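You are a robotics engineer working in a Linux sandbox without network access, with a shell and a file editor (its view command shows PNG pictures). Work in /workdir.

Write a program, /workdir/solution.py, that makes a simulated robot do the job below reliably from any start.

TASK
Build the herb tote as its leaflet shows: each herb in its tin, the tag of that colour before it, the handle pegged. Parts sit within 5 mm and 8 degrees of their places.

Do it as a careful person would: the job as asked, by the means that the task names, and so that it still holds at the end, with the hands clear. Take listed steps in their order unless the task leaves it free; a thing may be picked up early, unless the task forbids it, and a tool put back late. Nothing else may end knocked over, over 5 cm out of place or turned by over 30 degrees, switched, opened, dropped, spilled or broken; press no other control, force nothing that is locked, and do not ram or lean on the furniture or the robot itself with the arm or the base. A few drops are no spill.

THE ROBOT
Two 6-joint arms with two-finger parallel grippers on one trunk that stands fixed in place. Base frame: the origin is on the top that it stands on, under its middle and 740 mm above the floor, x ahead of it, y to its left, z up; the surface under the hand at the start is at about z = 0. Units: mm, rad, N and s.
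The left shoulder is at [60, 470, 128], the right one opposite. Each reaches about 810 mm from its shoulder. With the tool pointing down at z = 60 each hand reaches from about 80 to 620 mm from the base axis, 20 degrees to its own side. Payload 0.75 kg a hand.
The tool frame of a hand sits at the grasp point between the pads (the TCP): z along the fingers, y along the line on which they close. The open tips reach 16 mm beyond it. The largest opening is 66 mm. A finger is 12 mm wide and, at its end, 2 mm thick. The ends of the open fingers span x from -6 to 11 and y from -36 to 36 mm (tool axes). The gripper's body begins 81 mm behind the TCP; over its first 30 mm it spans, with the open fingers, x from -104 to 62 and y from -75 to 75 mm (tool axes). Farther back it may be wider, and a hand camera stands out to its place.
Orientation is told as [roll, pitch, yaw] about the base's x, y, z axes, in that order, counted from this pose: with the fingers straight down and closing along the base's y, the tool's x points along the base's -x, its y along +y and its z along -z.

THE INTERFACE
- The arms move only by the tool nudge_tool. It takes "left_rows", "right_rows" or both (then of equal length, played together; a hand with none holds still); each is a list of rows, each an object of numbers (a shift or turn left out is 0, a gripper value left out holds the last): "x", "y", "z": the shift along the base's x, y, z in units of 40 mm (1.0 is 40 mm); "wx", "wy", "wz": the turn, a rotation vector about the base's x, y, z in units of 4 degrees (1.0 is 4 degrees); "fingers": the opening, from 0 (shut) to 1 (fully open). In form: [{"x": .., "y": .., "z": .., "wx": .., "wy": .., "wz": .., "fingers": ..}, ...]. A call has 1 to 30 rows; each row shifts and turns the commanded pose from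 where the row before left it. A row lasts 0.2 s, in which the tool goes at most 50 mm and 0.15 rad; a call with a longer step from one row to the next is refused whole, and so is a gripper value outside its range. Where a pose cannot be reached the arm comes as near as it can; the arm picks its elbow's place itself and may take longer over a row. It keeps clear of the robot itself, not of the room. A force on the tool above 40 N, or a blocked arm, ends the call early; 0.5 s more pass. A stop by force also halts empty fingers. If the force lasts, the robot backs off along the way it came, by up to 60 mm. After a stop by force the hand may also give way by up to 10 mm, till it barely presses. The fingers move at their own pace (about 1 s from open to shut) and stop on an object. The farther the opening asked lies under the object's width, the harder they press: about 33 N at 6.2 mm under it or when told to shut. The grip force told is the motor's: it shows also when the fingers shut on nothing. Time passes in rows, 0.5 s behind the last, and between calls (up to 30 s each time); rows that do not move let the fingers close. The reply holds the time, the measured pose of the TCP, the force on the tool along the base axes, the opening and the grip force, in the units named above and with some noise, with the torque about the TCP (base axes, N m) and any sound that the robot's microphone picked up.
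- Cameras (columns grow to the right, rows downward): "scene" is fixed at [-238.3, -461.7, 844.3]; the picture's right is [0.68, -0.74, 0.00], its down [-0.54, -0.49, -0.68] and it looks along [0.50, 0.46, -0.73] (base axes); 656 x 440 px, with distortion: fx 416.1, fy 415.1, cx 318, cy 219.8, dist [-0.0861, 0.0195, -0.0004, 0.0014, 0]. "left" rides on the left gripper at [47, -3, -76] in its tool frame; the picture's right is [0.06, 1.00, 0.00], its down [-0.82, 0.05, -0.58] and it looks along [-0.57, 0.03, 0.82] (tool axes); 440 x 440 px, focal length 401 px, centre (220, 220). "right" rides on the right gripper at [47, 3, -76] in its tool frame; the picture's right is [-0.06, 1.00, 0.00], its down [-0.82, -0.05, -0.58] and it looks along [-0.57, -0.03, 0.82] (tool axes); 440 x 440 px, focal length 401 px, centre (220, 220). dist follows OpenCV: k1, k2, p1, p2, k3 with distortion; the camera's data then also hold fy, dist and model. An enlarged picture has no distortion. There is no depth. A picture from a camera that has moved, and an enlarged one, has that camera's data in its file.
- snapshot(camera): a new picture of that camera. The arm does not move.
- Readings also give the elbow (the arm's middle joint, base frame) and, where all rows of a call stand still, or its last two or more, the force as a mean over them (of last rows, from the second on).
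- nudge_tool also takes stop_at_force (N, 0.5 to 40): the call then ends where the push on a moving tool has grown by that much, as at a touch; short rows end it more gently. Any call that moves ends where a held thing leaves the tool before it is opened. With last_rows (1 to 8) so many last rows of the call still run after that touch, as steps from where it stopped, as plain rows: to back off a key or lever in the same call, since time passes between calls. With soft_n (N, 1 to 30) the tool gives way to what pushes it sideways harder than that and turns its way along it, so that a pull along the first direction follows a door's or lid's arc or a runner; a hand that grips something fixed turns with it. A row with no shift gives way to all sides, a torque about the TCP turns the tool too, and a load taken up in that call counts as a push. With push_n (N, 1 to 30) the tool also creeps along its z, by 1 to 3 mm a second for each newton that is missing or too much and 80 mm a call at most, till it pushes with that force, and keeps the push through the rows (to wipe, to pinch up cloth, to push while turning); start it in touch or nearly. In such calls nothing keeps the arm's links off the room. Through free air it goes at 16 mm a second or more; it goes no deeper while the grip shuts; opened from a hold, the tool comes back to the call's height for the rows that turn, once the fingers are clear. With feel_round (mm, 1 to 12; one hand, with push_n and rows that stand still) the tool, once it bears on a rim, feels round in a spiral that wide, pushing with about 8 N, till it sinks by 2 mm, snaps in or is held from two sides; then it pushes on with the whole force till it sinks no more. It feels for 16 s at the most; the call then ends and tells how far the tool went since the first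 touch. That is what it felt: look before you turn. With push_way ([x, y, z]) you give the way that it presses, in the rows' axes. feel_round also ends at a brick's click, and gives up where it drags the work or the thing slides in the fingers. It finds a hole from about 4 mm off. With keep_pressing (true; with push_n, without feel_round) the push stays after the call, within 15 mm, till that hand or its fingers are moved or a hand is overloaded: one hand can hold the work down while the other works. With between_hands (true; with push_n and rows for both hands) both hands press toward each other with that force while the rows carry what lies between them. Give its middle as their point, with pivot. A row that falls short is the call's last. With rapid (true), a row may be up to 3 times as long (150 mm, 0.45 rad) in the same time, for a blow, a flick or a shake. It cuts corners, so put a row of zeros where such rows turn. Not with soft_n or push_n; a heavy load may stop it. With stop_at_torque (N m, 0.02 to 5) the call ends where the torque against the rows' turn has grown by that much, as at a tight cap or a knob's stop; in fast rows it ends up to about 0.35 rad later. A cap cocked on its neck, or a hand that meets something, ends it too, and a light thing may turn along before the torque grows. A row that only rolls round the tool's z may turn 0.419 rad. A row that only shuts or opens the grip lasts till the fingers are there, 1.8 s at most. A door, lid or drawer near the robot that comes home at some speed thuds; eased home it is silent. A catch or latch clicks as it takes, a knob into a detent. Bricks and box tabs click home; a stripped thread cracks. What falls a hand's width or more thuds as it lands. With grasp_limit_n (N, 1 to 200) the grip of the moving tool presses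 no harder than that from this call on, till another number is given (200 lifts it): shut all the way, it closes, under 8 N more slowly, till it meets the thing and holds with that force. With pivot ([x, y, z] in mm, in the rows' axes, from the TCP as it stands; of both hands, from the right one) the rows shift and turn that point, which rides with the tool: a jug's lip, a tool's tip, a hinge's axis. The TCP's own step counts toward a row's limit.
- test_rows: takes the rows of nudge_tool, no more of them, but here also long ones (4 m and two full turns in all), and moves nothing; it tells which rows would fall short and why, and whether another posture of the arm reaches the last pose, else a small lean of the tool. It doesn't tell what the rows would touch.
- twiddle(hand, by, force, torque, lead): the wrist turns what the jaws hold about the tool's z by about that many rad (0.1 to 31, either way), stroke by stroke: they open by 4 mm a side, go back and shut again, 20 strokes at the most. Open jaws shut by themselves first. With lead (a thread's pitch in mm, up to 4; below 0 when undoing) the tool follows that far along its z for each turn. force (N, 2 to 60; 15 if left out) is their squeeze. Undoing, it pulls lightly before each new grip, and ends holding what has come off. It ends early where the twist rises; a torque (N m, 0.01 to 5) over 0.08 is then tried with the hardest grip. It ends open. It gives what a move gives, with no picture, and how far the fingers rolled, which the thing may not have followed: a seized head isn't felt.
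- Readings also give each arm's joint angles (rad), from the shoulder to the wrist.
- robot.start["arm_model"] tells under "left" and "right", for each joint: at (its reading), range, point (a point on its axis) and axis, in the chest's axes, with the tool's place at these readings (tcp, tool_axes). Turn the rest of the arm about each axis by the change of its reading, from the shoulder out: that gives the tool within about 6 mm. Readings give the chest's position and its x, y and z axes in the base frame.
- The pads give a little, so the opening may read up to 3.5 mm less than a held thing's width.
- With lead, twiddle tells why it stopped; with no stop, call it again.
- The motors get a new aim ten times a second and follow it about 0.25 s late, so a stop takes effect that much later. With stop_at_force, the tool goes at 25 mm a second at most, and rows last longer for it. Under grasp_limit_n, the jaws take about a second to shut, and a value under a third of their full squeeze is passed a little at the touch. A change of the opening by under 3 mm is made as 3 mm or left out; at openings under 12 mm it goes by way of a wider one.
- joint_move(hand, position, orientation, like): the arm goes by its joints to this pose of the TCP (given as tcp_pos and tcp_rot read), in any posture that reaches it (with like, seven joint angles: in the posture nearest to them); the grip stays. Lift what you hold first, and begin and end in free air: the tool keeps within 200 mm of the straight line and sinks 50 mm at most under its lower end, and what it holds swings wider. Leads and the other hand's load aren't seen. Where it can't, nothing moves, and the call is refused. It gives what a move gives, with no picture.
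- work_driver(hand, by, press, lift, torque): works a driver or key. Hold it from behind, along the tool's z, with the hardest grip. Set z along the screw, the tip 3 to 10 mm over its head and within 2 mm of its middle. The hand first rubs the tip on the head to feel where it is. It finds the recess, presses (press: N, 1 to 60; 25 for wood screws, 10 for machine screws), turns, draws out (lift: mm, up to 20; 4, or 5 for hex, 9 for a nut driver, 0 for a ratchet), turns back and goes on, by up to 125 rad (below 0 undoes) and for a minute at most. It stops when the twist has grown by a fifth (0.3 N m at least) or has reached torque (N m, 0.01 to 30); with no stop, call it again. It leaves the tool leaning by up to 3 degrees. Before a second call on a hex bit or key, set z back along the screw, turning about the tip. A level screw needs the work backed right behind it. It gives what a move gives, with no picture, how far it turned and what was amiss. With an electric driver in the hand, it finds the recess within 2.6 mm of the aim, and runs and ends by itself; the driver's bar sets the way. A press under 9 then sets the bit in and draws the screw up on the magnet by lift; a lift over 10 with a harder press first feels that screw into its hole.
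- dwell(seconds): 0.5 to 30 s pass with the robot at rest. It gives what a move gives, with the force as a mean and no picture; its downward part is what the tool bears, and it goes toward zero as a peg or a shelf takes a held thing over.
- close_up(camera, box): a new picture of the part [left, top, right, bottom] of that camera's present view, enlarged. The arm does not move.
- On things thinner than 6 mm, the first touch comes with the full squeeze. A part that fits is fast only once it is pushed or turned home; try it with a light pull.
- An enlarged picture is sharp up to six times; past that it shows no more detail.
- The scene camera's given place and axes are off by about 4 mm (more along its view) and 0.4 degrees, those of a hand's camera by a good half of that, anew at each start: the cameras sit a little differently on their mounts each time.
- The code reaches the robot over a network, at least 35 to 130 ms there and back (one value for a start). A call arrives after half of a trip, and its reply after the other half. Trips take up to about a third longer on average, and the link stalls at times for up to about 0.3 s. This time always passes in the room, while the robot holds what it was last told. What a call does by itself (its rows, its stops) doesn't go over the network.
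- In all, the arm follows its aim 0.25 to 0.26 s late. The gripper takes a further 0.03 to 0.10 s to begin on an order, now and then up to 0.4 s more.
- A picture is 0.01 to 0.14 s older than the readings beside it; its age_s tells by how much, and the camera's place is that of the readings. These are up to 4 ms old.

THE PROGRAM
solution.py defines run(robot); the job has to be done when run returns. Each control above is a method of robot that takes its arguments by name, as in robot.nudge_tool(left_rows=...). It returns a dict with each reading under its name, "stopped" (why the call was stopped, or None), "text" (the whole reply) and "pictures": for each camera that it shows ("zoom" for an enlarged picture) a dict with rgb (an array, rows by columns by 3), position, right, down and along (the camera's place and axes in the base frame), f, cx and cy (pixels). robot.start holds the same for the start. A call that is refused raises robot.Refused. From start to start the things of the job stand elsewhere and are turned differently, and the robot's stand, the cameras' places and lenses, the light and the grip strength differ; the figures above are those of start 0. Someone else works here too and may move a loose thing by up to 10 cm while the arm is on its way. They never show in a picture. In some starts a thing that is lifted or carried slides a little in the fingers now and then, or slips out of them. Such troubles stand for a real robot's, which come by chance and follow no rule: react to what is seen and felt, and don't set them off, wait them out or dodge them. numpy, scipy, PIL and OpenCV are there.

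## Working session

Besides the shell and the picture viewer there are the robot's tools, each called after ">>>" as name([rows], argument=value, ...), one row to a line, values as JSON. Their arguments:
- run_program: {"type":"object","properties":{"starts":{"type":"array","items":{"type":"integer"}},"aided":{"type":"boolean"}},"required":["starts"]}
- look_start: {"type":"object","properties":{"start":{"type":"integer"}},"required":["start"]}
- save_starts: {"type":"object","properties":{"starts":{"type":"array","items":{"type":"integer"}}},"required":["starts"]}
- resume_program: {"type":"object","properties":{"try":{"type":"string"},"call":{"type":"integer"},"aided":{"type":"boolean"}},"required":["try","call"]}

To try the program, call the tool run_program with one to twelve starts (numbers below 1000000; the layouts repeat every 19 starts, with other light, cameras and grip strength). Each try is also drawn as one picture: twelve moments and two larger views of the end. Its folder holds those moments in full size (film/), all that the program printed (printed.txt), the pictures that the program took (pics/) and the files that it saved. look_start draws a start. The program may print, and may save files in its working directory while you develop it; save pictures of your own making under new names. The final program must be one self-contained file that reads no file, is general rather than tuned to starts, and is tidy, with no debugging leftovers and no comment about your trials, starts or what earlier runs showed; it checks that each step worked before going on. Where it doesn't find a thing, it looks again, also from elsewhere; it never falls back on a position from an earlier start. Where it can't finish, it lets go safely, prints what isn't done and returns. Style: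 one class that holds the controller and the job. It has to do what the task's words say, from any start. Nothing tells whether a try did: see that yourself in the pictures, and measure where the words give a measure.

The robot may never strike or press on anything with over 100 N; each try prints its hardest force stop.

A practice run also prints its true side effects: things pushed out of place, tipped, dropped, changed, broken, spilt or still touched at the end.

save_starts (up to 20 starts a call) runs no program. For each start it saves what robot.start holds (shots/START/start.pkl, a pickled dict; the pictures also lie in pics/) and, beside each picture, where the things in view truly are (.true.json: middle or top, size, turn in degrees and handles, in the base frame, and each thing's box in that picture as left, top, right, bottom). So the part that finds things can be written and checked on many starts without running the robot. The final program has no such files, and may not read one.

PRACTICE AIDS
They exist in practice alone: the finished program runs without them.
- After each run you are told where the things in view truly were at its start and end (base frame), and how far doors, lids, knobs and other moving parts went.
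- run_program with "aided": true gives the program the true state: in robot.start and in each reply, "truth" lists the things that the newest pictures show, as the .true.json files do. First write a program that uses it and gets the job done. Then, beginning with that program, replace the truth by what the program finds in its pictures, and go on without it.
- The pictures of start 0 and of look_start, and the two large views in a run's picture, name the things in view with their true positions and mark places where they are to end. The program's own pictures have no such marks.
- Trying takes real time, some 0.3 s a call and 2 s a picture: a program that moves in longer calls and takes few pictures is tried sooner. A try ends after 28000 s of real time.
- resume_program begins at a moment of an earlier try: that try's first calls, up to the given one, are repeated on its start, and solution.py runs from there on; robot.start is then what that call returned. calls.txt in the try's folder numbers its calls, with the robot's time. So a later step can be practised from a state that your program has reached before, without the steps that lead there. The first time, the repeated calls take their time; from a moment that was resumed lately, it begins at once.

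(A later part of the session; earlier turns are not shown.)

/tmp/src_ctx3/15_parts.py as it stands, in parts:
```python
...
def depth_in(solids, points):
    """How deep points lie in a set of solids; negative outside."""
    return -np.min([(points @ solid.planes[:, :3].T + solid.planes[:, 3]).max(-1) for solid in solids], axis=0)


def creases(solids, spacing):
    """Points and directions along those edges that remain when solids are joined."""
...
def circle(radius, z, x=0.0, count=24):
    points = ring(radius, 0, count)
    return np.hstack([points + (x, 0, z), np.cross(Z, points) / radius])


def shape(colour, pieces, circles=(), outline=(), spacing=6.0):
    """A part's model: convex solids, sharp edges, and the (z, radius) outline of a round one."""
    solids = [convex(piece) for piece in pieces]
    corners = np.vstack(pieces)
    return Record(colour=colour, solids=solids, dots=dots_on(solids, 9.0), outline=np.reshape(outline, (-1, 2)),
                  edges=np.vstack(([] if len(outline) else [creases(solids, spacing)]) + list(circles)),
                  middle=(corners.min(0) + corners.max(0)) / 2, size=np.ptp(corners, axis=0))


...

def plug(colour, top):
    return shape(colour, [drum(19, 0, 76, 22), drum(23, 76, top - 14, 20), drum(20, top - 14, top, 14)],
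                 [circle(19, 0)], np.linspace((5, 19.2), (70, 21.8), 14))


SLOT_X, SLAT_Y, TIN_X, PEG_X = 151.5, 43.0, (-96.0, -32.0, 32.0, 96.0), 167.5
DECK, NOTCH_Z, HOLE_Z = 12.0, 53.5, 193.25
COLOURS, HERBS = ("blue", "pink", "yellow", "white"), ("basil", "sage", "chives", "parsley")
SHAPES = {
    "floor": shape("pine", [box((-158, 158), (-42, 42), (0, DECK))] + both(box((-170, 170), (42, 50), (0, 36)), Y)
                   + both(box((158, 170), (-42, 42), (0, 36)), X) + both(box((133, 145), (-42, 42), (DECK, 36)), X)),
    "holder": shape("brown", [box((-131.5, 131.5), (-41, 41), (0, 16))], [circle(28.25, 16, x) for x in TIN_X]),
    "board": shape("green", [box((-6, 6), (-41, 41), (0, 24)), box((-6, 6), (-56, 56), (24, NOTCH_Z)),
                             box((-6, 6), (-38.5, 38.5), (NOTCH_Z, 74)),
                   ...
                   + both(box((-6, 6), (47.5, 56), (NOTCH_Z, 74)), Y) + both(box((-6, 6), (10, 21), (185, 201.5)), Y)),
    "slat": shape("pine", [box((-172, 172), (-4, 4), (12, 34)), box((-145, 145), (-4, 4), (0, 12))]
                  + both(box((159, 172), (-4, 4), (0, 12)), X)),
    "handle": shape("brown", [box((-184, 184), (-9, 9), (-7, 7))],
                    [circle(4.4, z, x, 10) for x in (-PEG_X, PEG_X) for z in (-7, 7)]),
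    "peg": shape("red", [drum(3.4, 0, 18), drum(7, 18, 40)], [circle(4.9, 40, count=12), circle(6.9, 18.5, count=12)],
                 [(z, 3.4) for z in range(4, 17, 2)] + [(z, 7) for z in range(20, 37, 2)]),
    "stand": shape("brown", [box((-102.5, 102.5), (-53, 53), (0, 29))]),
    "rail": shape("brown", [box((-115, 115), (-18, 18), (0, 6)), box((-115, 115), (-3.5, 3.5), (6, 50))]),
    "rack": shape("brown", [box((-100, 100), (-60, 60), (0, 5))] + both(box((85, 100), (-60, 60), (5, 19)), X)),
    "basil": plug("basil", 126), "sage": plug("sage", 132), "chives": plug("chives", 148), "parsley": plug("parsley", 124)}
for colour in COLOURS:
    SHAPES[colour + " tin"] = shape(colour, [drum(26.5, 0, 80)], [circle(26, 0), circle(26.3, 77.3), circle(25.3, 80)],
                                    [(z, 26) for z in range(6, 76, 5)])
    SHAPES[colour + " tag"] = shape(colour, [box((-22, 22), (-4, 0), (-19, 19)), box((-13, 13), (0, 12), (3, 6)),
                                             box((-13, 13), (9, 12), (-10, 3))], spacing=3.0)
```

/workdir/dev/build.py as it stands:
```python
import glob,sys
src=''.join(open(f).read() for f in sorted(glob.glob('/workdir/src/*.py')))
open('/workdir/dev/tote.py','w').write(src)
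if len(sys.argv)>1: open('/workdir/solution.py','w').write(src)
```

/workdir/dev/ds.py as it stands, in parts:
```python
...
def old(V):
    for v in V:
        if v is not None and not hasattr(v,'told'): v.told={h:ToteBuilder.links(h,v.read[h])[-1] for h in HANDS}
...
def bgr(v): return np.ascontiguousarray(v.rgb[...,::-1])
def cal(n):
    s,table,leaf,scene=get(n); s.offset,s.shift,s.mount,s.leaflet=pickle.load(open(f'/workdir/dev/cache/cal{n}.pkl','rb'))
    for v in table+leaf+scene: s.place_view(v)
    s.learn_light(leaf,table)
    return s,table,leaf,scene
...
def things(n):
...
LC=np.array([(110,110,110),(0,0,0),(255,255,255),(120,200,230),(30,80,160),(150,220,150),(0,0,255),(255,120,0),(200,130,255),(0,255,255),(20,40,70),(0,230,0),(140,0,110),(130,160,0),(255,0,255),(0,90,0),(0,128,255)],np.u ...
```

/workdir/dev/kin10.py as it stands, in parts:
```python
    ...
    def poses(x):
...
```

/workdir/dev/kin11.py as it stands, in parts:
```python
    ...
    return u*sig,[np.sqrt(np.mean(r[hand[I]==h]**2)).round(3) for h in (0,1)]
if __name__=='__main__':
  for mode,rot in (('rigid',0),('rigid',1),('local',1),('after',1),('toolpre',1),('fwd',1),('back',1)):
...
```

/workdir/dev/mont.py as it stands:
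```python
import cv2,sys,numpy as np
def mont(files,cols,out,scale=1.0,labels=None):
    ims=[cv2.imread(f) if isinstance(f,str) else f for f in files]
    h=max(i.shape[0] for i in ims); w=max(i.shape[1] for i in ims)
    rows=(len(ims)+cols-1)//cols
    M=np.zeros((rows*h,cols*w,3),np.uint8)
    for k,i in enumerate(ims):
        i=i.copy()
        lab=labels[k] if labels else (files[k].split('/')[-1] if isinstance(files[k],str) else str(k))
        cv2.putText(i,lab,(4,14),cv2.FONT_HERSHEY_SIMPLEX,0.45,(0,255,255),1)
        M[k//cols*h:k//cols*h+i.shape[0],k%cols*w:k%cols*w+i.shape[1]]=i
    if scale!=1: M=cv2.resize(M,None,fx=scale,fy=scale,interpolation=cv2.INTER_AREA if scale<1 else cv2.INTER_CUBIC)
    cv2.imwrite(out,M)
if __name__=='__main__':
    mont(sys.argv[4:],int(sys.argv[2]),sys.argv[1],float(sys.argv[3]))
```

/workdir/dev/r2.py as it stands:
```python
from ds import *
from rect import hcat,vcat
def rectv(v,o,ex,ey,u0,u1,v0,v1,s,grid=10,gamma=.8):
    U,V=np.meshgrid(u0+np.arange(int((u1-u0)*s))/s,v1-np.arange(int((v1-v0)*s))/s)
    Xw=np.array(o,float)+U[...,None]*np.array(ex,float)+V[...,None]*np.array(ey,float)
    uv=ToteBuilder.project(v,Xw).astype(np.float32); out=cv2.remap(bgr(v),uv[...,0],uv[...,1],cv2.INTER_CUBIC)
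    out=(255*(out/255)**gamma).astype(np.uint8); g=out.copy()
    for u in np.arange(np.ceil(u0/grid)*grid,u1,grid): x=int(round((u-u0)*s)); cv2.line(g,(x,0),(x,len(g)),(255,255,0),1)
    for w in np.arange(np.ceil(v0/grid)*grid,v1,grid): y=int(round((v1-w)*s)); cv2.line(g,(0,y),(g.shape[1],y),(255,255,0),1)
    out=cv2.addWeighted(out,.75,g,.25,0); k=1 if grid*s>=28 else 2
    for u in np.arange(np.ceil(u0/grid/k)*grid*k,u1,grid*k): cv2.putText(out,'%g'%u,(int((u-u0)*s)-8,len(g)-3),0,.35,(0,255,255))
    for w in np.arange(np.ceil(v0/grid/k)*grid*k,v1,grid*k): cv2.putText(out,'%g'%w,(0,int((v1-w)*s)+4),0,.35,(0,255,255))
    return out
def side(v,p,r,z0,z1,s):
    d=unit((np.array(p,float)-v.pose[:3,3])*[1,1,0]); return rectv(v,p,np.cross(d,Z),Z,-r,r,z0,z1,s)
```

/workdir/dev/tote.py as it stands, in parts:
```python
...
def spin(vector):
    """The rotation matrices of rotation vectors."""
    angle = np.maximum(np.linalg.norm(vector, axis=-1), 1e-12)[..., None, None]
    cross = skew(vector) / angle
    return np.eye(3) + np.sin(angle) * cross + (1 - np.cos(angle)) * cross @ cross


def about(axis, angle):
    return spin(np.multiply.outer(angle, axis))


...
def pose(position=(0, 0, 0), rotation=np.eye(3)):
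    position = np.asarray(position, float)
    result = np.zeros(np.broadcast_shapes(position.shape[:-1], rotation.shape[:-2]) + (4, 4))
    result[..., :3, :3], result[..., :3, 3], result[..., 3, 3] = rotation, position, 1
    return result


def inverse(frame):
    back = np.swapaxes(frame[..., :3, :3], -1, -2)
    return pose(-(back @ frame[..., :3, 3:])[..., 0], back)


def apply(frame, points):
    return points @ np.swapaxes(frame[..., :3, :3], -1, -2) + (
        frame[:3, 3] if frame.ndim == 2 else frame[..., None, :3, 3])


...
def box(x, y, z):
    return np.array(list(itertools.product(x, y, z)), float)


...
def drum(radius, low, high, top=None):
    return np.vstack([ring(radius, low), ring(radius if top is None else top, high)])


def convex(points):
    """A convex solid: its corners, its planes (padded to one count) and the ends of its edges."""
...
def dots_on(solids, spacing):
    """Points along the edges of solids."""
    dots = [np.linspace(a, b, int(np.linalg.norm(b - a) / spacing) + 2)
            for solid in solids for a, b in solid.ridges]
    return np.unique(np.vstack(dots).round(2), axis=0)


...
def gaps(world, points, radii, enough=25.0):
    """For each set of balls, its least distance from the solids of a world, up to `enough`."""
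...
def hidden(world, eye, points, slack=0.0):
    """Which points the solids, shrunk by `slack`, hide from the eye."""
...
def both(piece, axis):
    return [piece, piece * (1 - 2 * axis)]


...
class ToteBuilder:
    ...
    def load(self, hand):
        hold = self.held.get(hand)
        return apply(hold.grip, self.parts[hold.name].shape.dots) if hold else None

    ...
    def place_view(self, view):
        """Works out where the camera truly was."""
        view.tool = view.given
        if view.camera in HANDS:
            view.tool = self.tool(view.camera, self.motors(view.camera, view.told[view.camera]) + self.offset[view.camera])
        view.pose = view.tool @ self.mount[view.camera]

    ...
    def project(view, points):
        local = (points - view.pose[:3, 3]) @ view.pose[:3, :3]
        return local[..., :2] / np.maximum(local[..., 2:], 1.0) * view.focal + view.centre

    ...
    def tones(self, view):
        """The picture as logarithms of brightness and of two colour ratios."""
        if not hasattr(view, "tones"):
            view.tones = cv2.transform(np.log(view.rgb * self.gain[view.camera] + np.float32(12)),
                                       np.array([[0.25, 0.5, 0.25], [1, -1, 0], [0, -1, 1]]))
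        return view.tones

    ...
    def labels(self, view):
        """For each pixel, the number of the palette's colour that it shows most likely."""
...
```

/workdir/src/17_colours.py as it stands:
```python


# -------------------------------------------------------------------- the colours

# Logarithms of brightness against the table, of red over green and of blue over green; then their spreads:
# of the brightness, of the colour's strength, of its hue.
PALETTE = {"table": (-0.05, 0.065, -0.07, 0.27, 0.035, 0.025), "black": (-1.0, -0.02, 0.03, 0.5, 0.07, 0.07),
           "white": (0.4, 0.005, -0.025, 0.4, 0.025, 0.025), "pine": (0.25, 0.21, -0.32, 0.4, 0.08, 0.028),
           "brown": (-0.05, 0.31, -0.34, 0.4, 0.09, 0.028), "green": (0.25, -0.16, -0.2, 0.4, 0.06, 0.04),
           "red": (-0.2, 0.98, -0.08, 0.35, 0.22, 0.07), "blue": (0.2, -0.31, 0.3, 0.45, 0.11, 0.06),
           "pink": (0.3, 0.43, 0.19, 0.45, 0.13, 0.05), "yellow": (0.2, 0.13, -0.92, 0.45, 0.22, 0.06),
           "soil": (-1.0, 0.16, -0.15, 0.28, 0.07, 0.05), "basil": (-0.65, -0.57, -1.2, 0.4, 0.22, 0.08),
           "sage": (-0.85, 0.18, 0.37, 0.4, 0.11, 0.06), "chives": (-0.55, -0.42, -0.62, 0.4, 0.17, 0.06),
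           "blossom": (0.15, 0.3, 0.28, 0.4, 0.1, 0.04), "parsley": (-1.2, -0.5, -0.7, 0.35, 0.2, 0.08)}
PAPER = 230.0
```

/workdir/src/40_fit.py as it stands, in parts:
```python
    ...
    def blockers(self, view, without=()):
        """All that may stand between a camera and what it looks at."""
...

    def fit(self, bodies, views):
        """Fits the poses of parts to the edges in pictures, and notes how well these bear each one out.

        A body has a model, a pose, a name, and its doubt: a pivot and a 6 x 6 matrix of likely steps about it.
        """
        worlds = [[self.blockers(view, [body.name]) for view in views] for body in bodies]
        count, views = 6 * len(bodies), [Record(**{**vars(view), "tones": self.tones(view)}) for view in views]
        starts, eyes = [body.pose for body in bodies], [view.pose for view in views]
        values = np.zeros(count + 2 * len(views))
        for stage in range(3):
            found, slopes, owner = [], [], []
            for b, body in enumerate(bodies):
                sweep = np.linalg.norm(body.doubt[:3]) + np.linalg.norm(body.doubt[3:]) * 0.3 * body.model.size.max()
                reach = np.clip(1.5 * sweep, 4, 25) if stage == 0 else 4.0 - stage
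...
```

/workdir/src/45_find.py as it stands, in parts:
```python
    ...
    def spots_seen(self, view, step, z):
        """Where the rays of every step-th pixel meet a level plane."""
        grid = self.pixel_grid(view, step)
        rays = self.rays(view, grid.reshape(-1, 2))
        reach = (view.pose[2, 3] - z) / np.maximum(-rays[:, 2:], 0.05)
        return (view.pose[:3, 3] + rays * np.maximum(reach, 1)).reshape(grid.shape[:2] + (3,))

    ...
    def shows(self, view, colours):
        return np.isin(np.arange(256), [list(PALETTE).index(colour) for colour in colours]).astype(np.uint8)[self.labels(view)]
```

View /workdir/view/a.png

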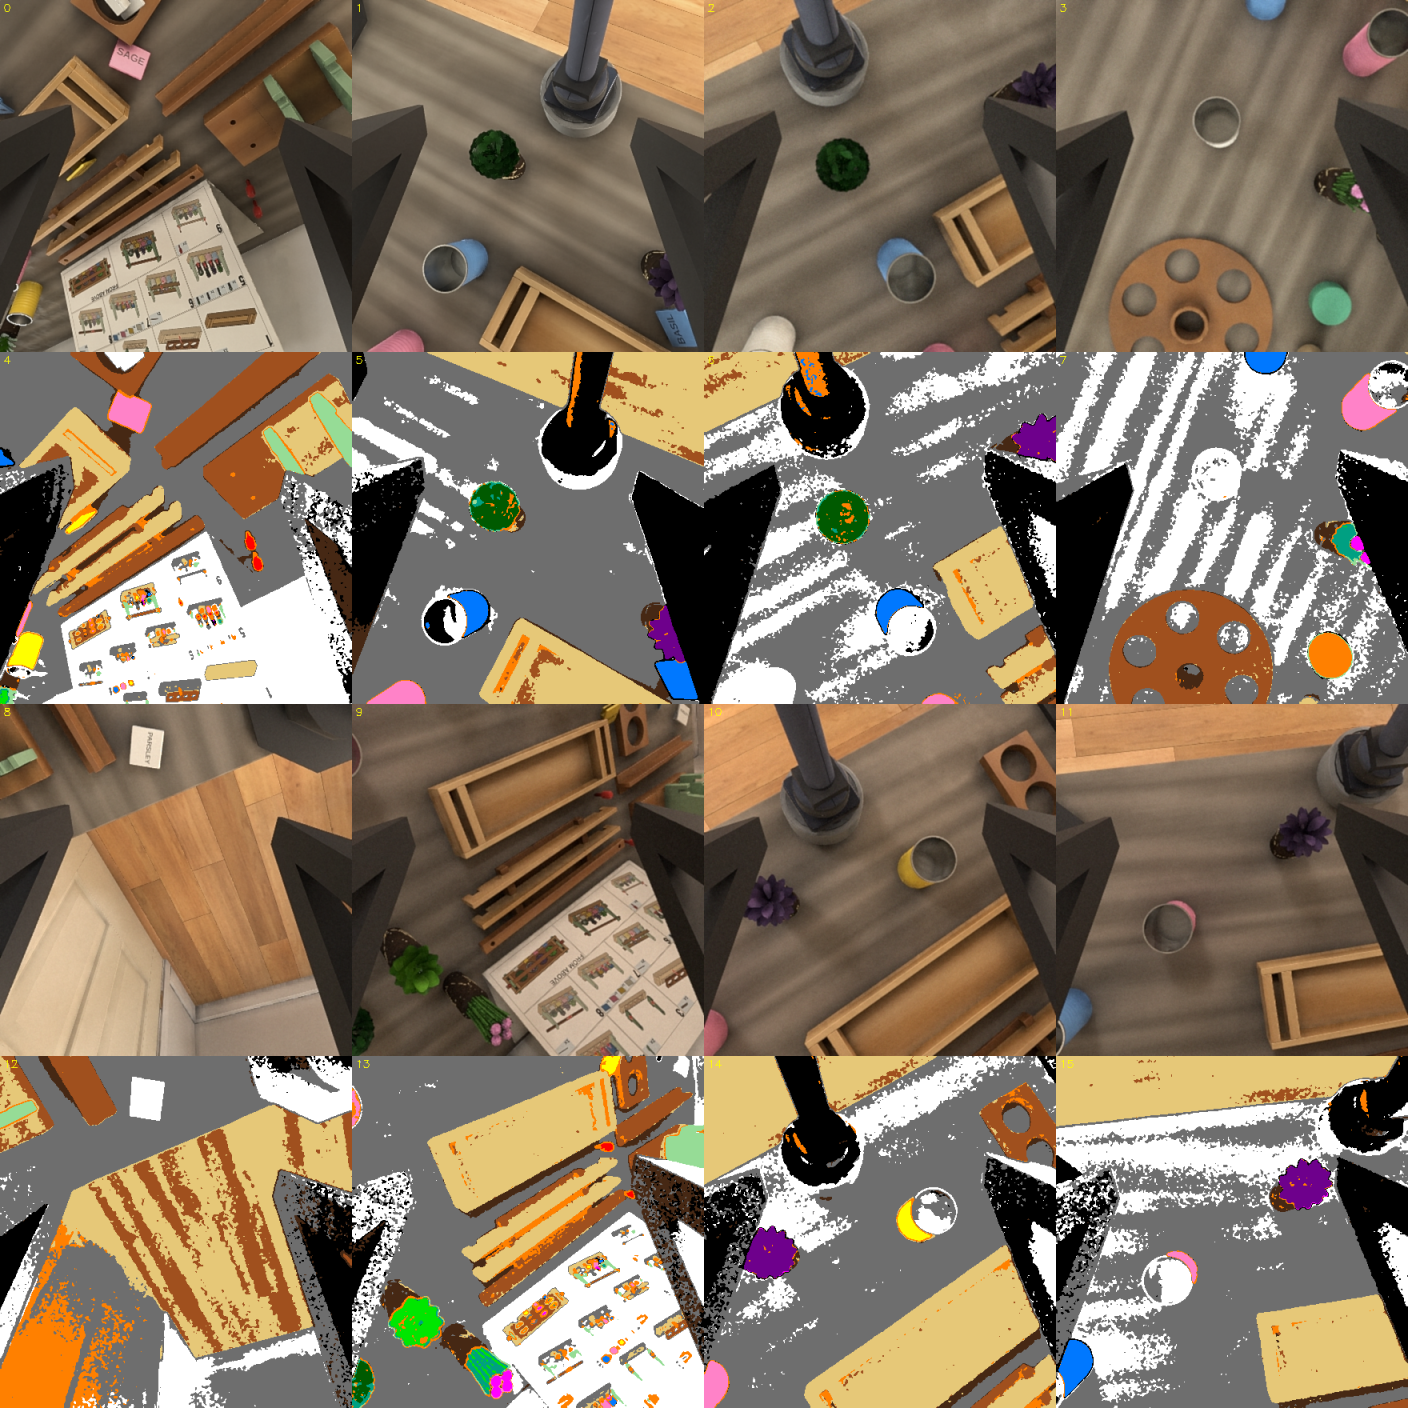

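```bash
cd /workdir; python3 - <<'E'
p='src/17_colours.py'; s=open(p).read()
s=s.replace('(-0.05, 0.065, -0.07, 0.27, 0.035, 0.025)','(-0.05, 0.055, -0.06, 0.23, 0.045, 0.028)').replace('(0.4, 0.005, -0.025, 0.4, 0.025, 0.025)','(0.65, 0.015, -0.03, 0.25, 0.04, 0.03)')
open(p,'w').write(s)
p='src/15_parts.py'; s=open(p).read()
s=s.replace('''def shape(colour, pieces, circles=(), outline=(), spacing=6.0):
    """A part's model: convex solids, sharp edges, and the (z, radius) outline of a round one."""
    solids = [convex(piece) for piece in pieces]
    corners = np.vstack(pieces)
    return Record(colour=colour, solids=solids, dots=dots_on(solids, 9.0), outline=np.reshape(outline, (-1, 2)),
                  edges=np.vstack(([] if len(outline) else [creases(solids, spacing)]) + list(circles)),
                  middle=(corners.min(0) + corners.max(0)) / 2, size=np.ptp(corners, axis=0))
''','''def shape(colours, rests, pieces, circles=(), outline=(), spacing=6.0):
    """A part's model: convex solids, sharp edges, and the (z, radius) outline of a round one.

    Each of its rests is a rotation vector, a height above the table, and the level at which it shows best.
    """
    solids, corners = [convex(piece) for piece in pieces], np.vstack(pieces)
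    middle, size = (corners.min(0) + corners.max(0)) / 2, np.ptp(corners, axis=0)
    core = middle + size * np.random.default_rng(0).uniform(-0.5, 0.5, (1500, 3))
    return Record(colours=colours.split(), rests=rests, solids=solids, corners=corners, middle=middle, size=size,
                  dots=dots_on(solids, 9.0), core=core[depth_in(solids, core) > 1.5][:150],
                  outline=np.reshape(outline, (-1, 2)),
                  edges=np.vstack(([] if len(outline) else [creases(solids, spacing)]) + list(circles)))
''')
s=s.replace('''def plug(colour, top):
    return shape(colour, [drum(19, 0, 76, 22), drum(23, 76, top - 14, 20), drum(20, top - 14, top, 14)],
                 [circle(19, 0)], np.linspace((5, 19.2), (70, 21.8), 14))
''','''def plug(colours, top):
    return shape("soil " + colours, [(UPRIGHT, 0, 70)] + lying(Y, 22),
                 [drum(19, 0, 76, 22), drum(23, 76, top - 14, 20), drum(20, top - 14, top, 14)],
                 [circle(19, 0)], np.linspace((5, 19.2), (70, 21.8), 14))


def lying(axis, level):
    return [(side * np.pi / 2 * axis, 0, level) for side in (1, -1)]
''')
s=s.replace('SLOT_X, SLAT_Y,','UPRIGHT = 0 * Z\nSLOT_X, SLAT_Y,')
s=s.replace('shape("pine", [box((-158','shape("pine", [(UPRIGHT, 0, 30)],\n                   [box((-158')
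s=s.replace('shape("brown", [box((-131.5, 131.5), (-41, 41), (0, 16))], [','shape("brown", [(UPRIGHT, 0, 14)], [box((-131.5, 131.5), (-41, 41), (0, 16))],\n                    [')
s=s.replace('shape("green", [','shape("green", [(UPRIGHT, 5, 60)] + lying(Y, 10),\n                   [')
s=s.replace('shape("pine", [box((-172','shape("pine", [(UPRIGHT, 5, 34)] + lying(X, 7),\n                  [box((-172')
s=s.replace('shape("brown", [box((-184','shape("brown", [(UPRIGHT, 19, 31), (UPRIGHT, 0, 12), (np.pi / 2 * X, 0, 16)],\n                    [box((-184')
s=s.replace('shape("red", [','shape("red", [(UPRIGHT, 0, 30), (np.pi * X, 0, 14)] + lying(1.1 * Y, 7),\n                 [')
s=s.replace('shape("brown", [box((-102.5','shape("brown pine", [(UPRIGHT, 0, 27)], [box((-102.5')
s=s.replace('shape("brown", [box((-115','shape("brown", [(UPRIGHT, 0, 6)], [box((-115')
s=s.replace('shape("brown", [box((-100','shape("brown", [(UPRIGHT, 0, 6)], [box((-100')
s=s.replace('plug("chives", 148)','plug("chives blossom", 148)')
s=s.replace('shape(colour, [drum(26.5','shape(colour, [(UPRIGHT, 0, 14), (np.pi / 2 * Y, 0, 30)], [drum(26.5')
s=s.replace('shape(colour, [box((-22','shape(colour, [(UPRIGHT, 0, 16)], [box((-22')
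open(p,'w').write(s)
E
python3 dev/build.py; cd dev; cat > t.py <<'E'
from r2 import *
s,table,leaf,scene=cal(21)
C=pickle.load(open('../runs/017_start21/close.pkl','rb'))
for k in C: old(C[k])
ims=[bgr(v) for k in ('stand','rail','rack','rack2') for v in C[k] if v is not None]+[bgr(v) for v in C['peg']]
mont([cv2.convertScaleAbs(i,alpha=1.4) for i in ims],5,'/workdir/view/a.png',0.75)
E
OMP_NUM_THREADS=1 python3 t.py
```

```text
(no output)
```

View /workdir/view/a.png

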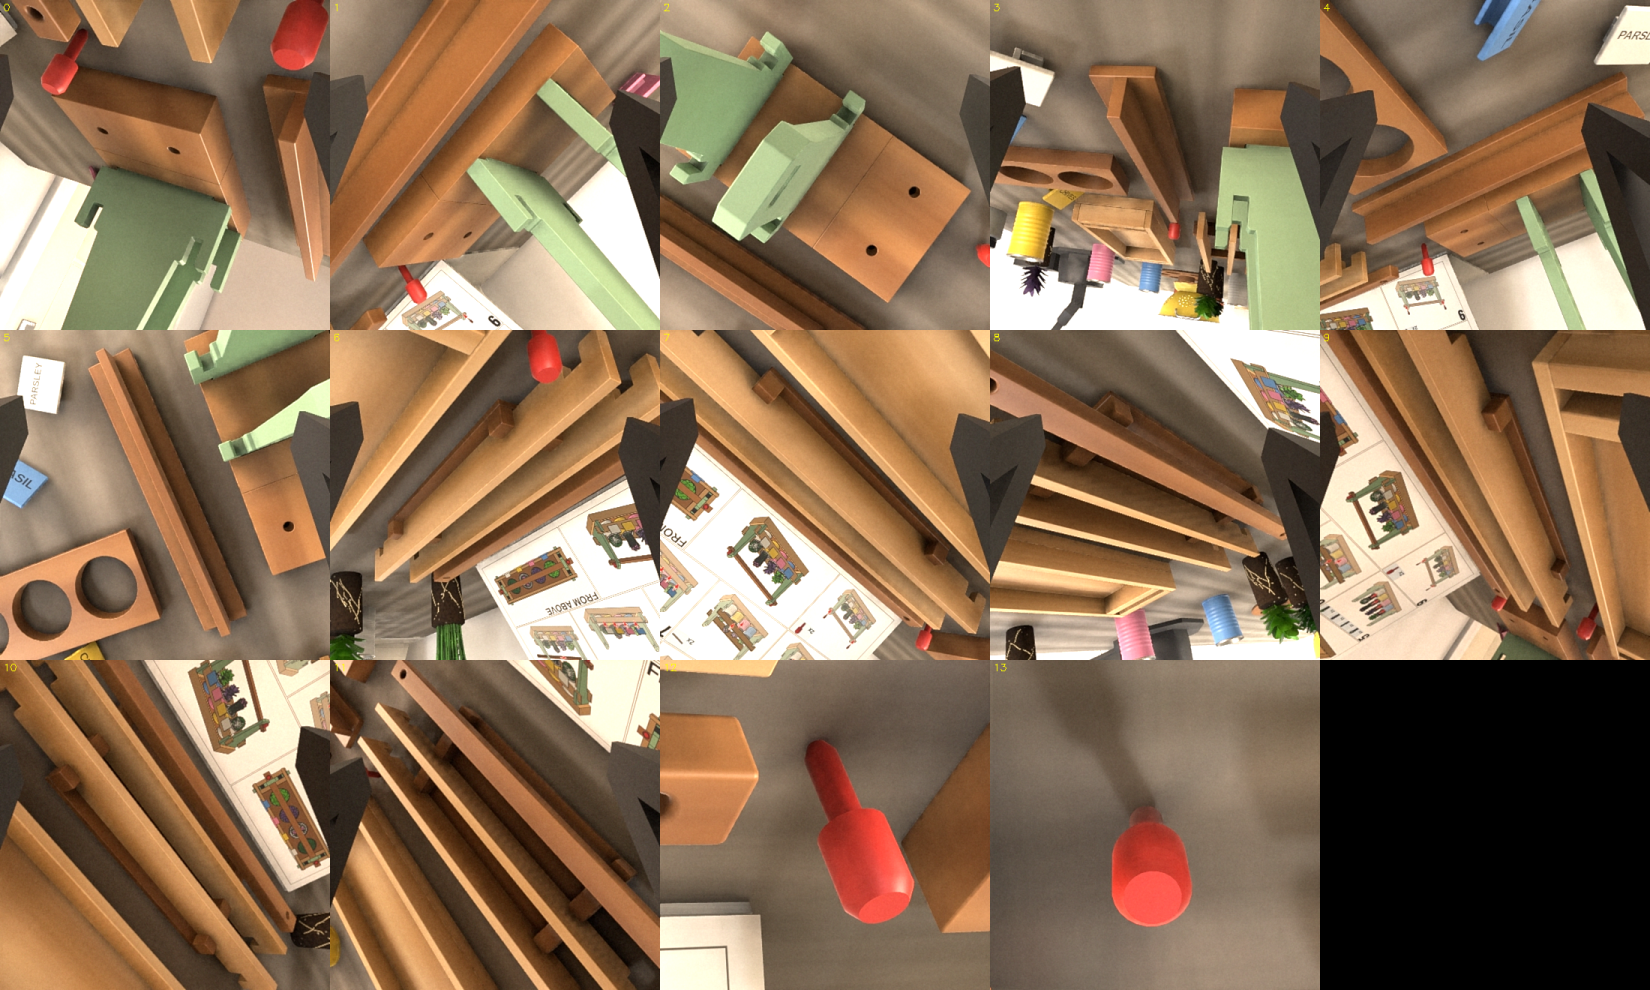

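```bash
cd /workdir; cat >> src/45_find.py <<'E'

    def votes(self, views, worlds, colours, z, low, high):
        """For a grid on a level plane: the share of the pictures in which each spot shows one of these colours."""
        size = tuple(((high - low) / CELL).astype(int) + 1)
        shown, seen = np.zeros((2,) + size[::-1], np.float32)
        for view, world in zip(views, worlds):
            spots = self.spots_seen(view, 8, z)
            clear = ((spots[..., :2] > low - 20) & (spots[..., :2] < high + 20)).all(-1) & (spots[..., 2] < z + 1)
            if clear.any():
                clear[clear] = ~hidden(world, view.pose[:3, 3], spots[clear], -1.5)
                weight = cv2.resize(clear.astype(np.float32), view.rgb.shape[1::-1])
                plane = np.c_[CELL * X, CELL * Y, np.r_[low, z] - view.pose[:3, 3]]
                lens = np.c_[view.focal * X, view.focal * Y, np.r_[view.centre, 1]] @ view.pose[:3, :3].T @ plane
                for total, picture in ((shown, weight * self.shows(view, colours)), (seen, weight)):
                    total += cv2.warpPerspective(picture, lens, size, flags=cv2.INTER_LINEAR | cv2.WARP_INVERSE_MAP)
        return shown / (seen + 0.5)

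    def sightings(self, model, rest, views, worlds, low, high, count=4):
        """The poses, in one rest, at which a part's outline best covers its colour."""
        turn, lift, level = spin(rest[0]), rest[1], rest[2]
        votes = self.votes(views, worlds, model.colours, level, low, high)
        corners = (model.corners - model.middle) @ turn.T
        radius = np.linalg.norm(corners[:, :2], axis=1).max()
        half, round_one = int((radius + 16) / CELL), len(model.outline) and abs(turn[2, 2]) > 0.9
        best, yaws = np.full(votes.shape, -1.0), np.zeros(votes.shape)
        for yaw in np.linspace(0, np.pi, 1 if round_one else int(radius / 2.5), endpoint=False):
            outline = cv2.convexHull(np.int32(16 * ((corners @ about(Z, yaw).T)[:, :2] / CELL + half)))
            inside = cv2.fillConvexPoly(np.zeros((2 * half + 1,) * 2, np.uint8), outline, 1, shift=4)
            away = CELL * cv2.distanceTransform(1 - inside, cv2.DIST_L2, 3)
            around = (away > 4) & (away < 14)
            score = cv2.filter2D(votes, -1, inside / inside.sum() - 0.8 * around / around.sum(), borderType=0)
            yaws[score > best], best = yaw, np.maximum(score, best)
        found, least = [], max(0.08, 0.4 * best.max())
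        while len(found) < count and best.max() > least:
            row, column = np.unravel_index(best.argmax(), best.shape)
            place = np.r_[low + CELL * np.array([column, row]), lift - corners[:, 2].min()]
            found.append((best.max(), pose(place, about(Z, yaws[row, column]) @ turn) @ pose(-model.middle)))
            cv2.circle(best, (int(column), int(row)), int(min(radius, 30) / CELL) + 2, -1.0, -1)
        return found

    def body(self, name, frame, shift, turn):
        """A part to be fitted, with the likely errors of its pose along and about the base's axes."""
        model = SHAPES[kind_of(name)]
        return Record(name=name, model=model, pose=frame, pivot=apply(frame, model.middle),
                      doubt=np.diag(np.r_[np.broadcast_to(shift, 3), np.broadcast_to(turn, 3)]))

    def search(self, name, views, low, high):
        """The best fit of a part that rests somewhere in an area, or None."""
        model, best = SHAPES[kind_of(name)], None
        worlds = [self.blockers(view, [name]) for view in views]
        for rest in model.rests:
            for cover, frame in self.sightings(model, rest, views, worlds, low, high):
                body = self.body(name, frame, (4, 4, 2.5), (0.006, 0.006, 8 / model.size.max()))
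                self.fit([body], views, [worlds])
                body.merit = cover * body.support * body.seen / (body.seen + 30)
                body.cover = cover
                self.log.append(body)
                if best is None or body.merit > best.merit:
                    best = body
            if best and best.merit > 0.15:
                break
        return best if best and best.merit > 0.03 else None
E
python3 - <<'E'
p='/workdir/src/40_fit.py'; s=open(p).read()
s=s.replace("def fit(self, bodies, views):","def fit(self, bodies, views, worlds=None):").replace("        worlds = [[self","        worlds = worlds or [[self")
open(p,'w').write(s)
p='/workdir/src/17_colours.py'; s=open(p).read()
s+='''CELL, TABLE_LOW, TABLE_HIGH = 2.5, np.array([-40.0, -620.0]), np.array([720.0, 760.0])
'''
open(p,'w').write(s)
p='/workdir/src/15_parts.py'; s=open(p).read()
s=s.replace('UPRIGHT = 0 * Z\n','''def kind_of(name):
    return name.rstrip(" 12")


UPRIGHT = 0 * Z
''')
open(p,'w').write(s)
E
python3 dev/build.py; cd dev; cat > s1.py <<'E'
from ds import *
ORDER=['floor','board 1','board 2','slat 1','slat 2','holder','handle','stand','rail']+[c+' tin' for c in COLOURS]+list(HERBS)+['peg 1','peg 2']
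def ortho(s,table):
    import warnings; warnings.simplefilter('ignore')
    U,V=np.meshgrid(np.arange(760,-620,-1.5),np.arange(730,-20,-1.5)); Xw=np.stack([V,U,0*U+16],-1); st=[]
    for v in table:
        uv=s.project(v,Xw).astype(np.float32); st.append(cv2.remap(v.rgb*s.gain[v.camera],uv[...,0],uv[...,1],cv2.INTER_LINEAR,borderValue=(np.nan,)*3))
    im=np.nan_to_num(np.nanmedian(st,0)).clip(0,255).astype(np.uint8)[...,::-1].copy()
    for name,p in s.parts.items():
        for so in p.shape.solids:
            c=apply(p.pose,so.corners); cv2.polylines(im,[cv2.convexHull(np.int32(np.c_[760-c[:,1],730-c[:,0]]/1.5))],True,(0,255,0),1)
        c=p.pose[:3,3]; cv2.putText(im,name,(int((760-c[1])/1.5)-15,int((730-c[0])/1.5)),0,.4,(0,255,255))
    return im
if __name__=='__main__':
  for n in map(int,sys.argv[1:]):
    s,table,leaf,scene=cal(n); V=table+scene; T=things(n)
    for name in ORDER:
        s.log=[]; t=time.time(); b=s.search(name,V,TABLE_LOW,TABLE_HIGH)
        if b: s.parts[name]=Record(shape=b.model,pose=b.pose)
        c=apply(b.pose,b.model.middle) if b else np.zeros(3)
        e=min([np.linalg.norm(c-t_['centre']) for t_ in T if t_['kind']==kind_of(name)]+[-1 if not any(t_['kind']==kind_of(name) for t_ in T) else 999])
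        print(n,f'{name:11s}',c.round(),f'e{e:.0f} {time.time()-t:.1f}s',' '.join(f"{'*' if x is b else ''}{x.cover:.2f}/{x.support:.2f}" for x in s.log))
    cv2.imwrite(f'/tmp/o{n}.png',ortho(s,table))
E
OMP_NUM_THREADS=1 python3 s1.py 21
```

```text
21 floor       [286.  -1.  20.] e4 3.0s *0.68/0.72 0.63/0.56 0.61/0.50 0.55/0.43
21 board 1     [472. 409. 117.] e4 1.4s *0.44/0.57 0.40/0.54 0.39/0.14 0.37/0.18
21 board 2     [472. 344. 117.] e4 1.3s *0.44/0.57 0.42/0.45 0.37/0.18 0.33/0.15
21 slat 1      [440. -18.  25.] e4 1.7s 0.65/0.68 *0.64/0.73 0.58/0.51 0.58/0.58
21 slat 2      [400. -19.  25.] e4 1.7s *0.65/0.68 0.58/0.51 0.57/0.52 0.57/0.73
21 holder      [186. 273.   9.] e4 1.6s 0.49/0.23 *0.48/0.76 0.40/0.20 0.39/0.53
21 handle      [480. -17.  28.] e4 1.7s *0.69/0.75 0.61/0.62 0.60/0.60 0.53/0.57
21 stand       [289. -32.  21.] e-1 1.5s 0.63/0.38 *0.62/0.43 0.61/0.42 0.60/0.41
21 rail        [360. 343.  27.] e-1 1.6s *0.73/0.41 0.70/0.38 0.61/0.34 0.58/0.34
21 blue tin    [ 257. -418.   43.] e4 0.7s 0.64/0.12 *0.51/0.69 0.26/0.26
21 pink tin    [ 165. -270.   41.] e2 0.7s 0.46/0.13 *0.44/0.66 0.26/0.20
21 yellow tin  [139.  64.  41.] e2 1.0s 0.57/0.19 *0.49/0.71 0.29/0.21 0.25/0.23
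21 white tin   [556. 102.  31.] e-1 1.7s 0.75/0.19 0.46/0.02 0.38/0.06 0.38/0.18 *0.53/0.41 0.52/0.04 0.47/0.29 0.45/0.26
21 basil       [ 402. -302.   66.] e-1 0.9s *0.43/0.69 0.33/0.32 0.31/0.77 0.26/0.24
21 sage        [  84. -111.   68.] e3 0.8s *0.58/0.79 0.33/0.33 0.31/0.31 0.29/0.42
21 chives      [ 524. -259.   78.] e6 0.9s *0.43/0.76 0.33/0.33 0.29/0.21 0.25/0.36
21 parsley     [ 419. -393.   66.] e-1 0.9s *0.52/0.75 0.33/0.34 0.30/0.34 0.28/0.23
21 peg 1       [363. 141.  22.] e4 0.9s *0.82/0.70 0.79/0.72 0.57/0.72 0.51/0.69
21 peg 2       [494. 202.  23.] e5 0.9s *0.79/0.72 0.74/0.70 0.57/0.72 0.40/0.72
```

```bash
cd /workdir; python3 - <<'E'
p='/workdir/src/45_find.py'; s=open(p).read()
s=s.replace('''        found, least = [], max(0.08, 0.4 * best.max())
        while len(found) < count and best.max() > least:
            row, column = np.unravel_index(best.argmax(), best.shape)
            place = np.r_[low + CELL * np.array([column, row]), lift - corners[:, 2].min()]
            found.append((best.max(), pose(place, about(Z, yaws[row, column]) @ turn) @ pose(-model.middle)))
            cv2.circle(best, (int(column), int(row)), int(min(radius, 30) / CELL) + 2, -1.0, -1)
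        return found
''','''        found = []
        while len(found) < count and best.max() > (0.4 * found[0][0] if found else 0.08):
            cell = np.array(np.unravel_index(best.argmax(), best.shape)[::-1])
            facing = about(Z, yaws[cell[1], cell[0]]) @ turn
            frame = pose(np.r_[low + CELL * cell, lift - corners[:, 2].min()], facing) @ pose(-model.middle)
            cover, claimed = best.max(), cv2.convexHull(np.int32((apply(frame, model.corners)[:, :2] - low) / CELL))
            if (gaps(worlds[0], apply(frame, model.core)[:, None], 0) < -2).mean() < 0.12:
                found.append((cover, frame))
                cv2.polylines(cv2.fillConvexPoly(best, claimed, -1.0), [claimed], True, -1.0, 5)
            cv2.circle(best, cell.tolist(), 3, -1.0, -1)
        return found
''')
s=s.replace("body.merit = cover * body.support * body.seen","body.merit = cover * (body.support - 0.3) * body.seen").replace("best.merit > 0.15","best.merit > 0.08").replace("best.merit > 0.03","best.merit > 0.02")
open(p,'w').write(s)
p='/workdir/src/15_parts.py'; s=open(p).read()
s=s.replace('"brown pine"','"brown"')
open(p,'w').write(s)
E
python3 dev/build.py; cd dev; OMP_NUM_THREADS=1 python3 s1.py 21 | grep -E 'stand|rail|white|slat'
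```

```text
21 slat 1      [440. -18.  25.] e4 1.7s 0.65/0.68 *0.64/0.73 0.32/0.36 0.31/0.37
21 slat 2      [400. -19.  25.] e4 1.7s *0.65/0.68 0.40/0.49 0.35/0.41 0.32/0.36
21 stand       [0. 0. 0.] e-1 1.4s 0.50/0.26 0.35/0.27 0.33/0.14 0.32/0.34
21 rail        [360. 343.  27.] e-1 1.7s *0.73/0.41 0.47/0.27 0.45/0.42 0.39/0.31
21 white tin   [0. 0. 0.] e-1 1.6s 0.75/0.18 0.46/0.02 0.38/0.06 0.38/0.18 0.52/0.04 0.46/0.24 0.44/0.03 0.44/0.09
```

View /tmp/o21.png

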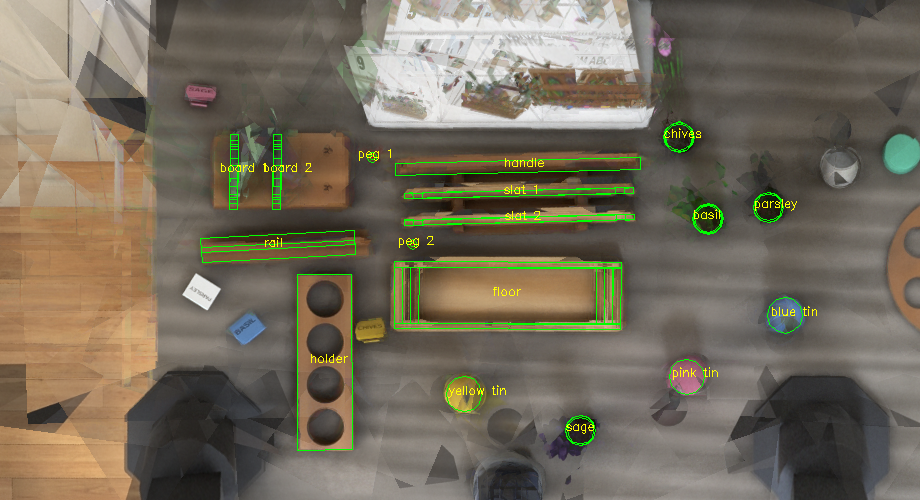

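```bash
cd /workdir/dev; cat > t.py <<'E'
from ds import *
s,table,leaf,scene=cal(21); ims=[];l=[]
for v in table+scene:
    p=s.project(v,np.array([480,-500,30.])).astype(int)
    if (p>20).all() and (p<np.array(v.rgb.shape[1::-1])-20).all():
        r=int(70*v.focal/np.linalg.norm(v.pose[:3,3]-[480,-500,30]))
        f=lambda im:cv2.resize(cv2.getRectSubPix(im,(2*r,2*r),p.astype(float)),(180,180))
        t=s.tones(v); ims.append(np.vstack([f(bgr(v)),f(LC[s.labels(v)]),f(cv2.cvtColor((cv2.GaussianBlur(.25-t[...,1]+t[...,2],(0,0),1)*900).clip(0,255).astype(np.uint8),cv2.COLOR_GRAY2BGR))]))
mont(ims,10,'/workdir/view/a.png')
E
OMP_NUM_THREADS=1 python3 t.py
```

```text
(no output)
```

View /workdir/view/a.png

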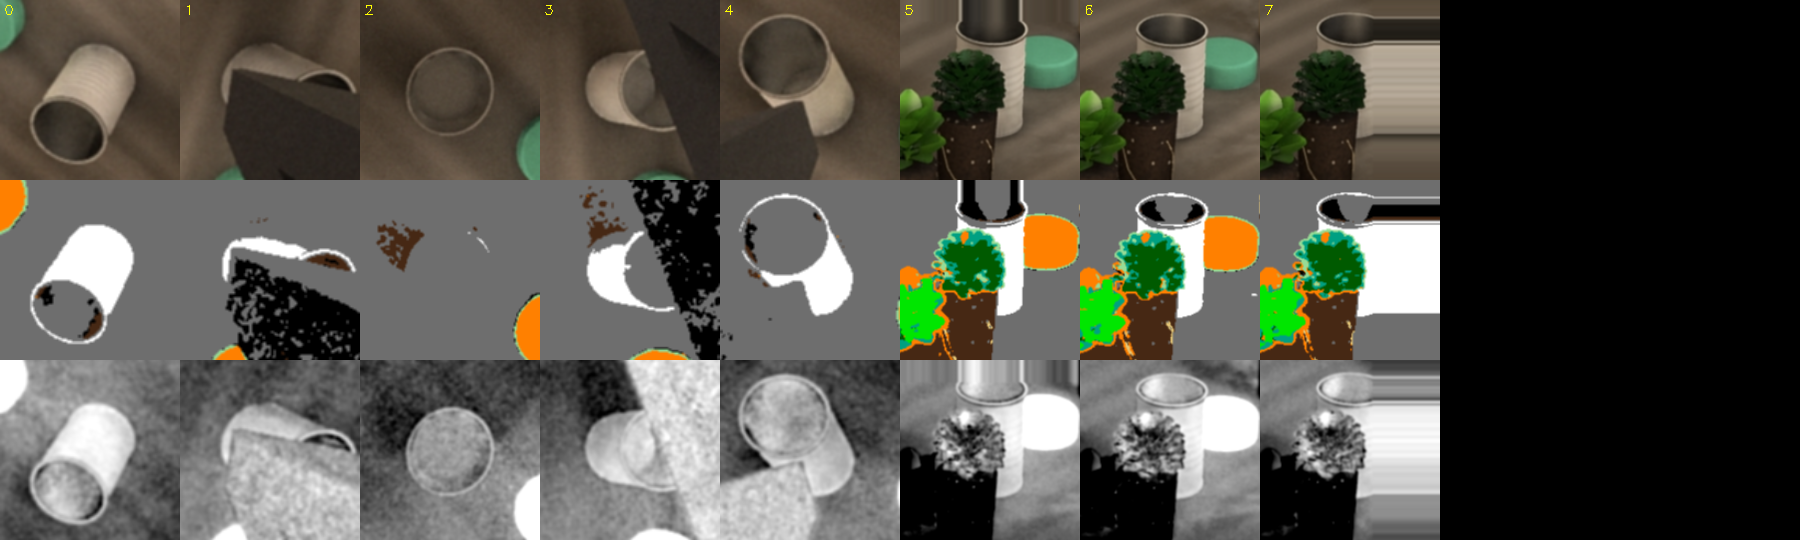

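```bash
cd /workdir; sed -i 's/def sightings(self, model, rest, views, worlds, low, high, count=4):/def sightings(self, model, rest, views, worlds, low, high):/; s/while len(found) < count and best.max() > (0.4 \* found\[0\]\[0\] if found else 0.08):/while len(found) < (4 if radius > 80 else 12) and best.max() > max(0.08, 0.25 * found[0][0] if found else 0):/' src/45_find.py; python3 dev/build.py; cd dev; cat > shp.py <<'E'
from ds import *
def refine(s,make,p0,insts,steps=(4,2,1,.5),names=None):
    """insts: list of (name,pose,views,sig)"""
    p=np.array(p0,float); poses=[i[1] for i in insts]
    W=[[s.blockers(v,[i[0]]) for v in i[2]] for i in insts]
    for i in insts:
        for v in i[2]: s.tones(v)
    def score(p,keep=False):
        m=make(*p); tot=0;n=0
        for k,(name,_,V,sig) in enumerate(insts):
            s.random=np.random.default_rng(0); b=body(name,m,poses[k],sig); s.fit([b],V,[W[k]]); tot+=b.support*b.seen; n+=b.seen
            if keep: poses[k]=b.pose
        return tot/n
    best=score(p,True); best=score(p,True)
    for st in steps:
        for j in range(len(p)):
            for d in (st,-st):
                while True:
                    q=p.copy(); q[j]+=d
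                    try: sc=score(q)
                    except Exception: break
                    if sc>best+1e-3: p,best=q,sc; score(p,True)
                    else: break
        print(st,p,round(best,3),flush=True)
    return p,poses
E
cat > t.py <<'E'
from shp import *
from s1 import ORDER
s,table,leaf,scene=cal(21); V=table+scene; s.log=[]
for name in ORDER[:7]: b=s.search(name,V,TABLE_LOW,TABLE_HIGH); s.parts[name]=Record(shape=b.model,pose=b.pose)
C=pickle.load(open('../runs/017_start21/close.pkl','rb'))
for k in C:
    C[k]=[v for v in C[k] if v is not None]; old(C[k])
    for v in C[k]: s.place_view(v)
sig=[4,4,1,.003,.003,.02]; R=about(Z,np.pi/2); L=[v for v in table if v.camera=='left']
w=sys.argv[1]
if w=='a':
  mk=lambda a,b,h:shape('brown',[],[box((-a,a),(-b,b),(0,h))],spacing=10)
  p,P=refine(s,mk,[102,53,29],[('stand',pose((473,338,2),R),C['stand']+C['rail']+L,sig)],(3,1,.5)); print(inverse(P[0])@s.parts['board 1'].pose[:,3],inverse(P[0])@s.parts['board 2'].pose[:,3])
  mk=lambda a,b,h,t,H:shape('brown',[],[box((-a,a),(-b,b),(0,h)),box((-a,a),(-t,t),(h,H))],spacing=10)
  p,P=refine(s,mk,[125,18,6,4,45],[('rail',pose((360,335,2),about(Z,np.pi/2+.05)),C['stand']+C['rail']+L,sig)],(4,2,1,.5))
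else:
  mk=lambda a,b,h,c,d,H:shape('brown',[],[box((-a,a),(-b,b),(0,h))]+both(box((c,d),(-b,b),(h,H)),X),spacing=8)
  P0=s.parts['slat 1'].pose@pose((0,0,-5))
  p,P=refine(s,mk,[100,60,5,86,100,19],[('rack',P0,C['rack']+C['rack2']+L,sig)],(4,2,1)); print(inverse(P[0])@s.parts['slat 1'].pose[:,3],inverse(P[0])@s.parts['handle'].pose[:,3])
E
export OMP_NUM_THREADS=1; python3 t.py a > /tmp/a.txt & python3 t.py b > /tmp/b.txt; wait; cat /tmp/a.txt /tmp/b.txt
```

```text
3 [99. 53. 26.] 0.599
1 [100.  52.  26.] 0.687
0.5 [100.  52.  26.] 0.687
[70.    0.26  4.35  1.  ] [5.33 0.05 4.52 1.  ]
4 [125.  22.   6.   4.  45.] 0.439
2 [125.  20.   8.   4.  33.] 0.647
1 [125.  20.   7.   4.  33.] 0.654
0.5 [125.  20.   7.   4.  33.] 0.654
4 [100.  48.   1.  86. 100.  19.] 0.63
2 [ 98.  50.   1.  86. 100.  17.] 0.661
1 [ 98.  50.   1.  85. 101.  18.] 0.675
[ 0.05 -5.57  4.33  1.  ] [  0.54 -45.53  25.04   1.  ]
```

```bash
cd /workdir/dev; cat > t.py <<'E'
from r2 import *
s,table,leaf,scene=cal(21)
C=pickle.load(open('../runs/017_start21/close.pkl','rb'))
for k in C:
    C[k]=[v for v in C[k] if v is not None]; old(C[k])
    for v in C[k]: s.place_view(v)
s.log=[]; b=s.search('slat 1',table+scene,TABLE_LOW,TABLE_HIGH); P=b.pose; print(P[:3,3])
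V=[C['rack'][1],C['rack2'][2],C['rack2'][0]]
ims=[rectv(v,P[:3,3]+z*Z,P[:3,0],P[:3,1],-120,120,-80,80,2.4,gamma=.55) for z in (0,14) for v in V]
mont(ims,3,'/workdir/view/a.png')
E
OMP_NUM_THREADS=1 python3 t.py
```

```text
[440.29 -18.4    7.51]
```

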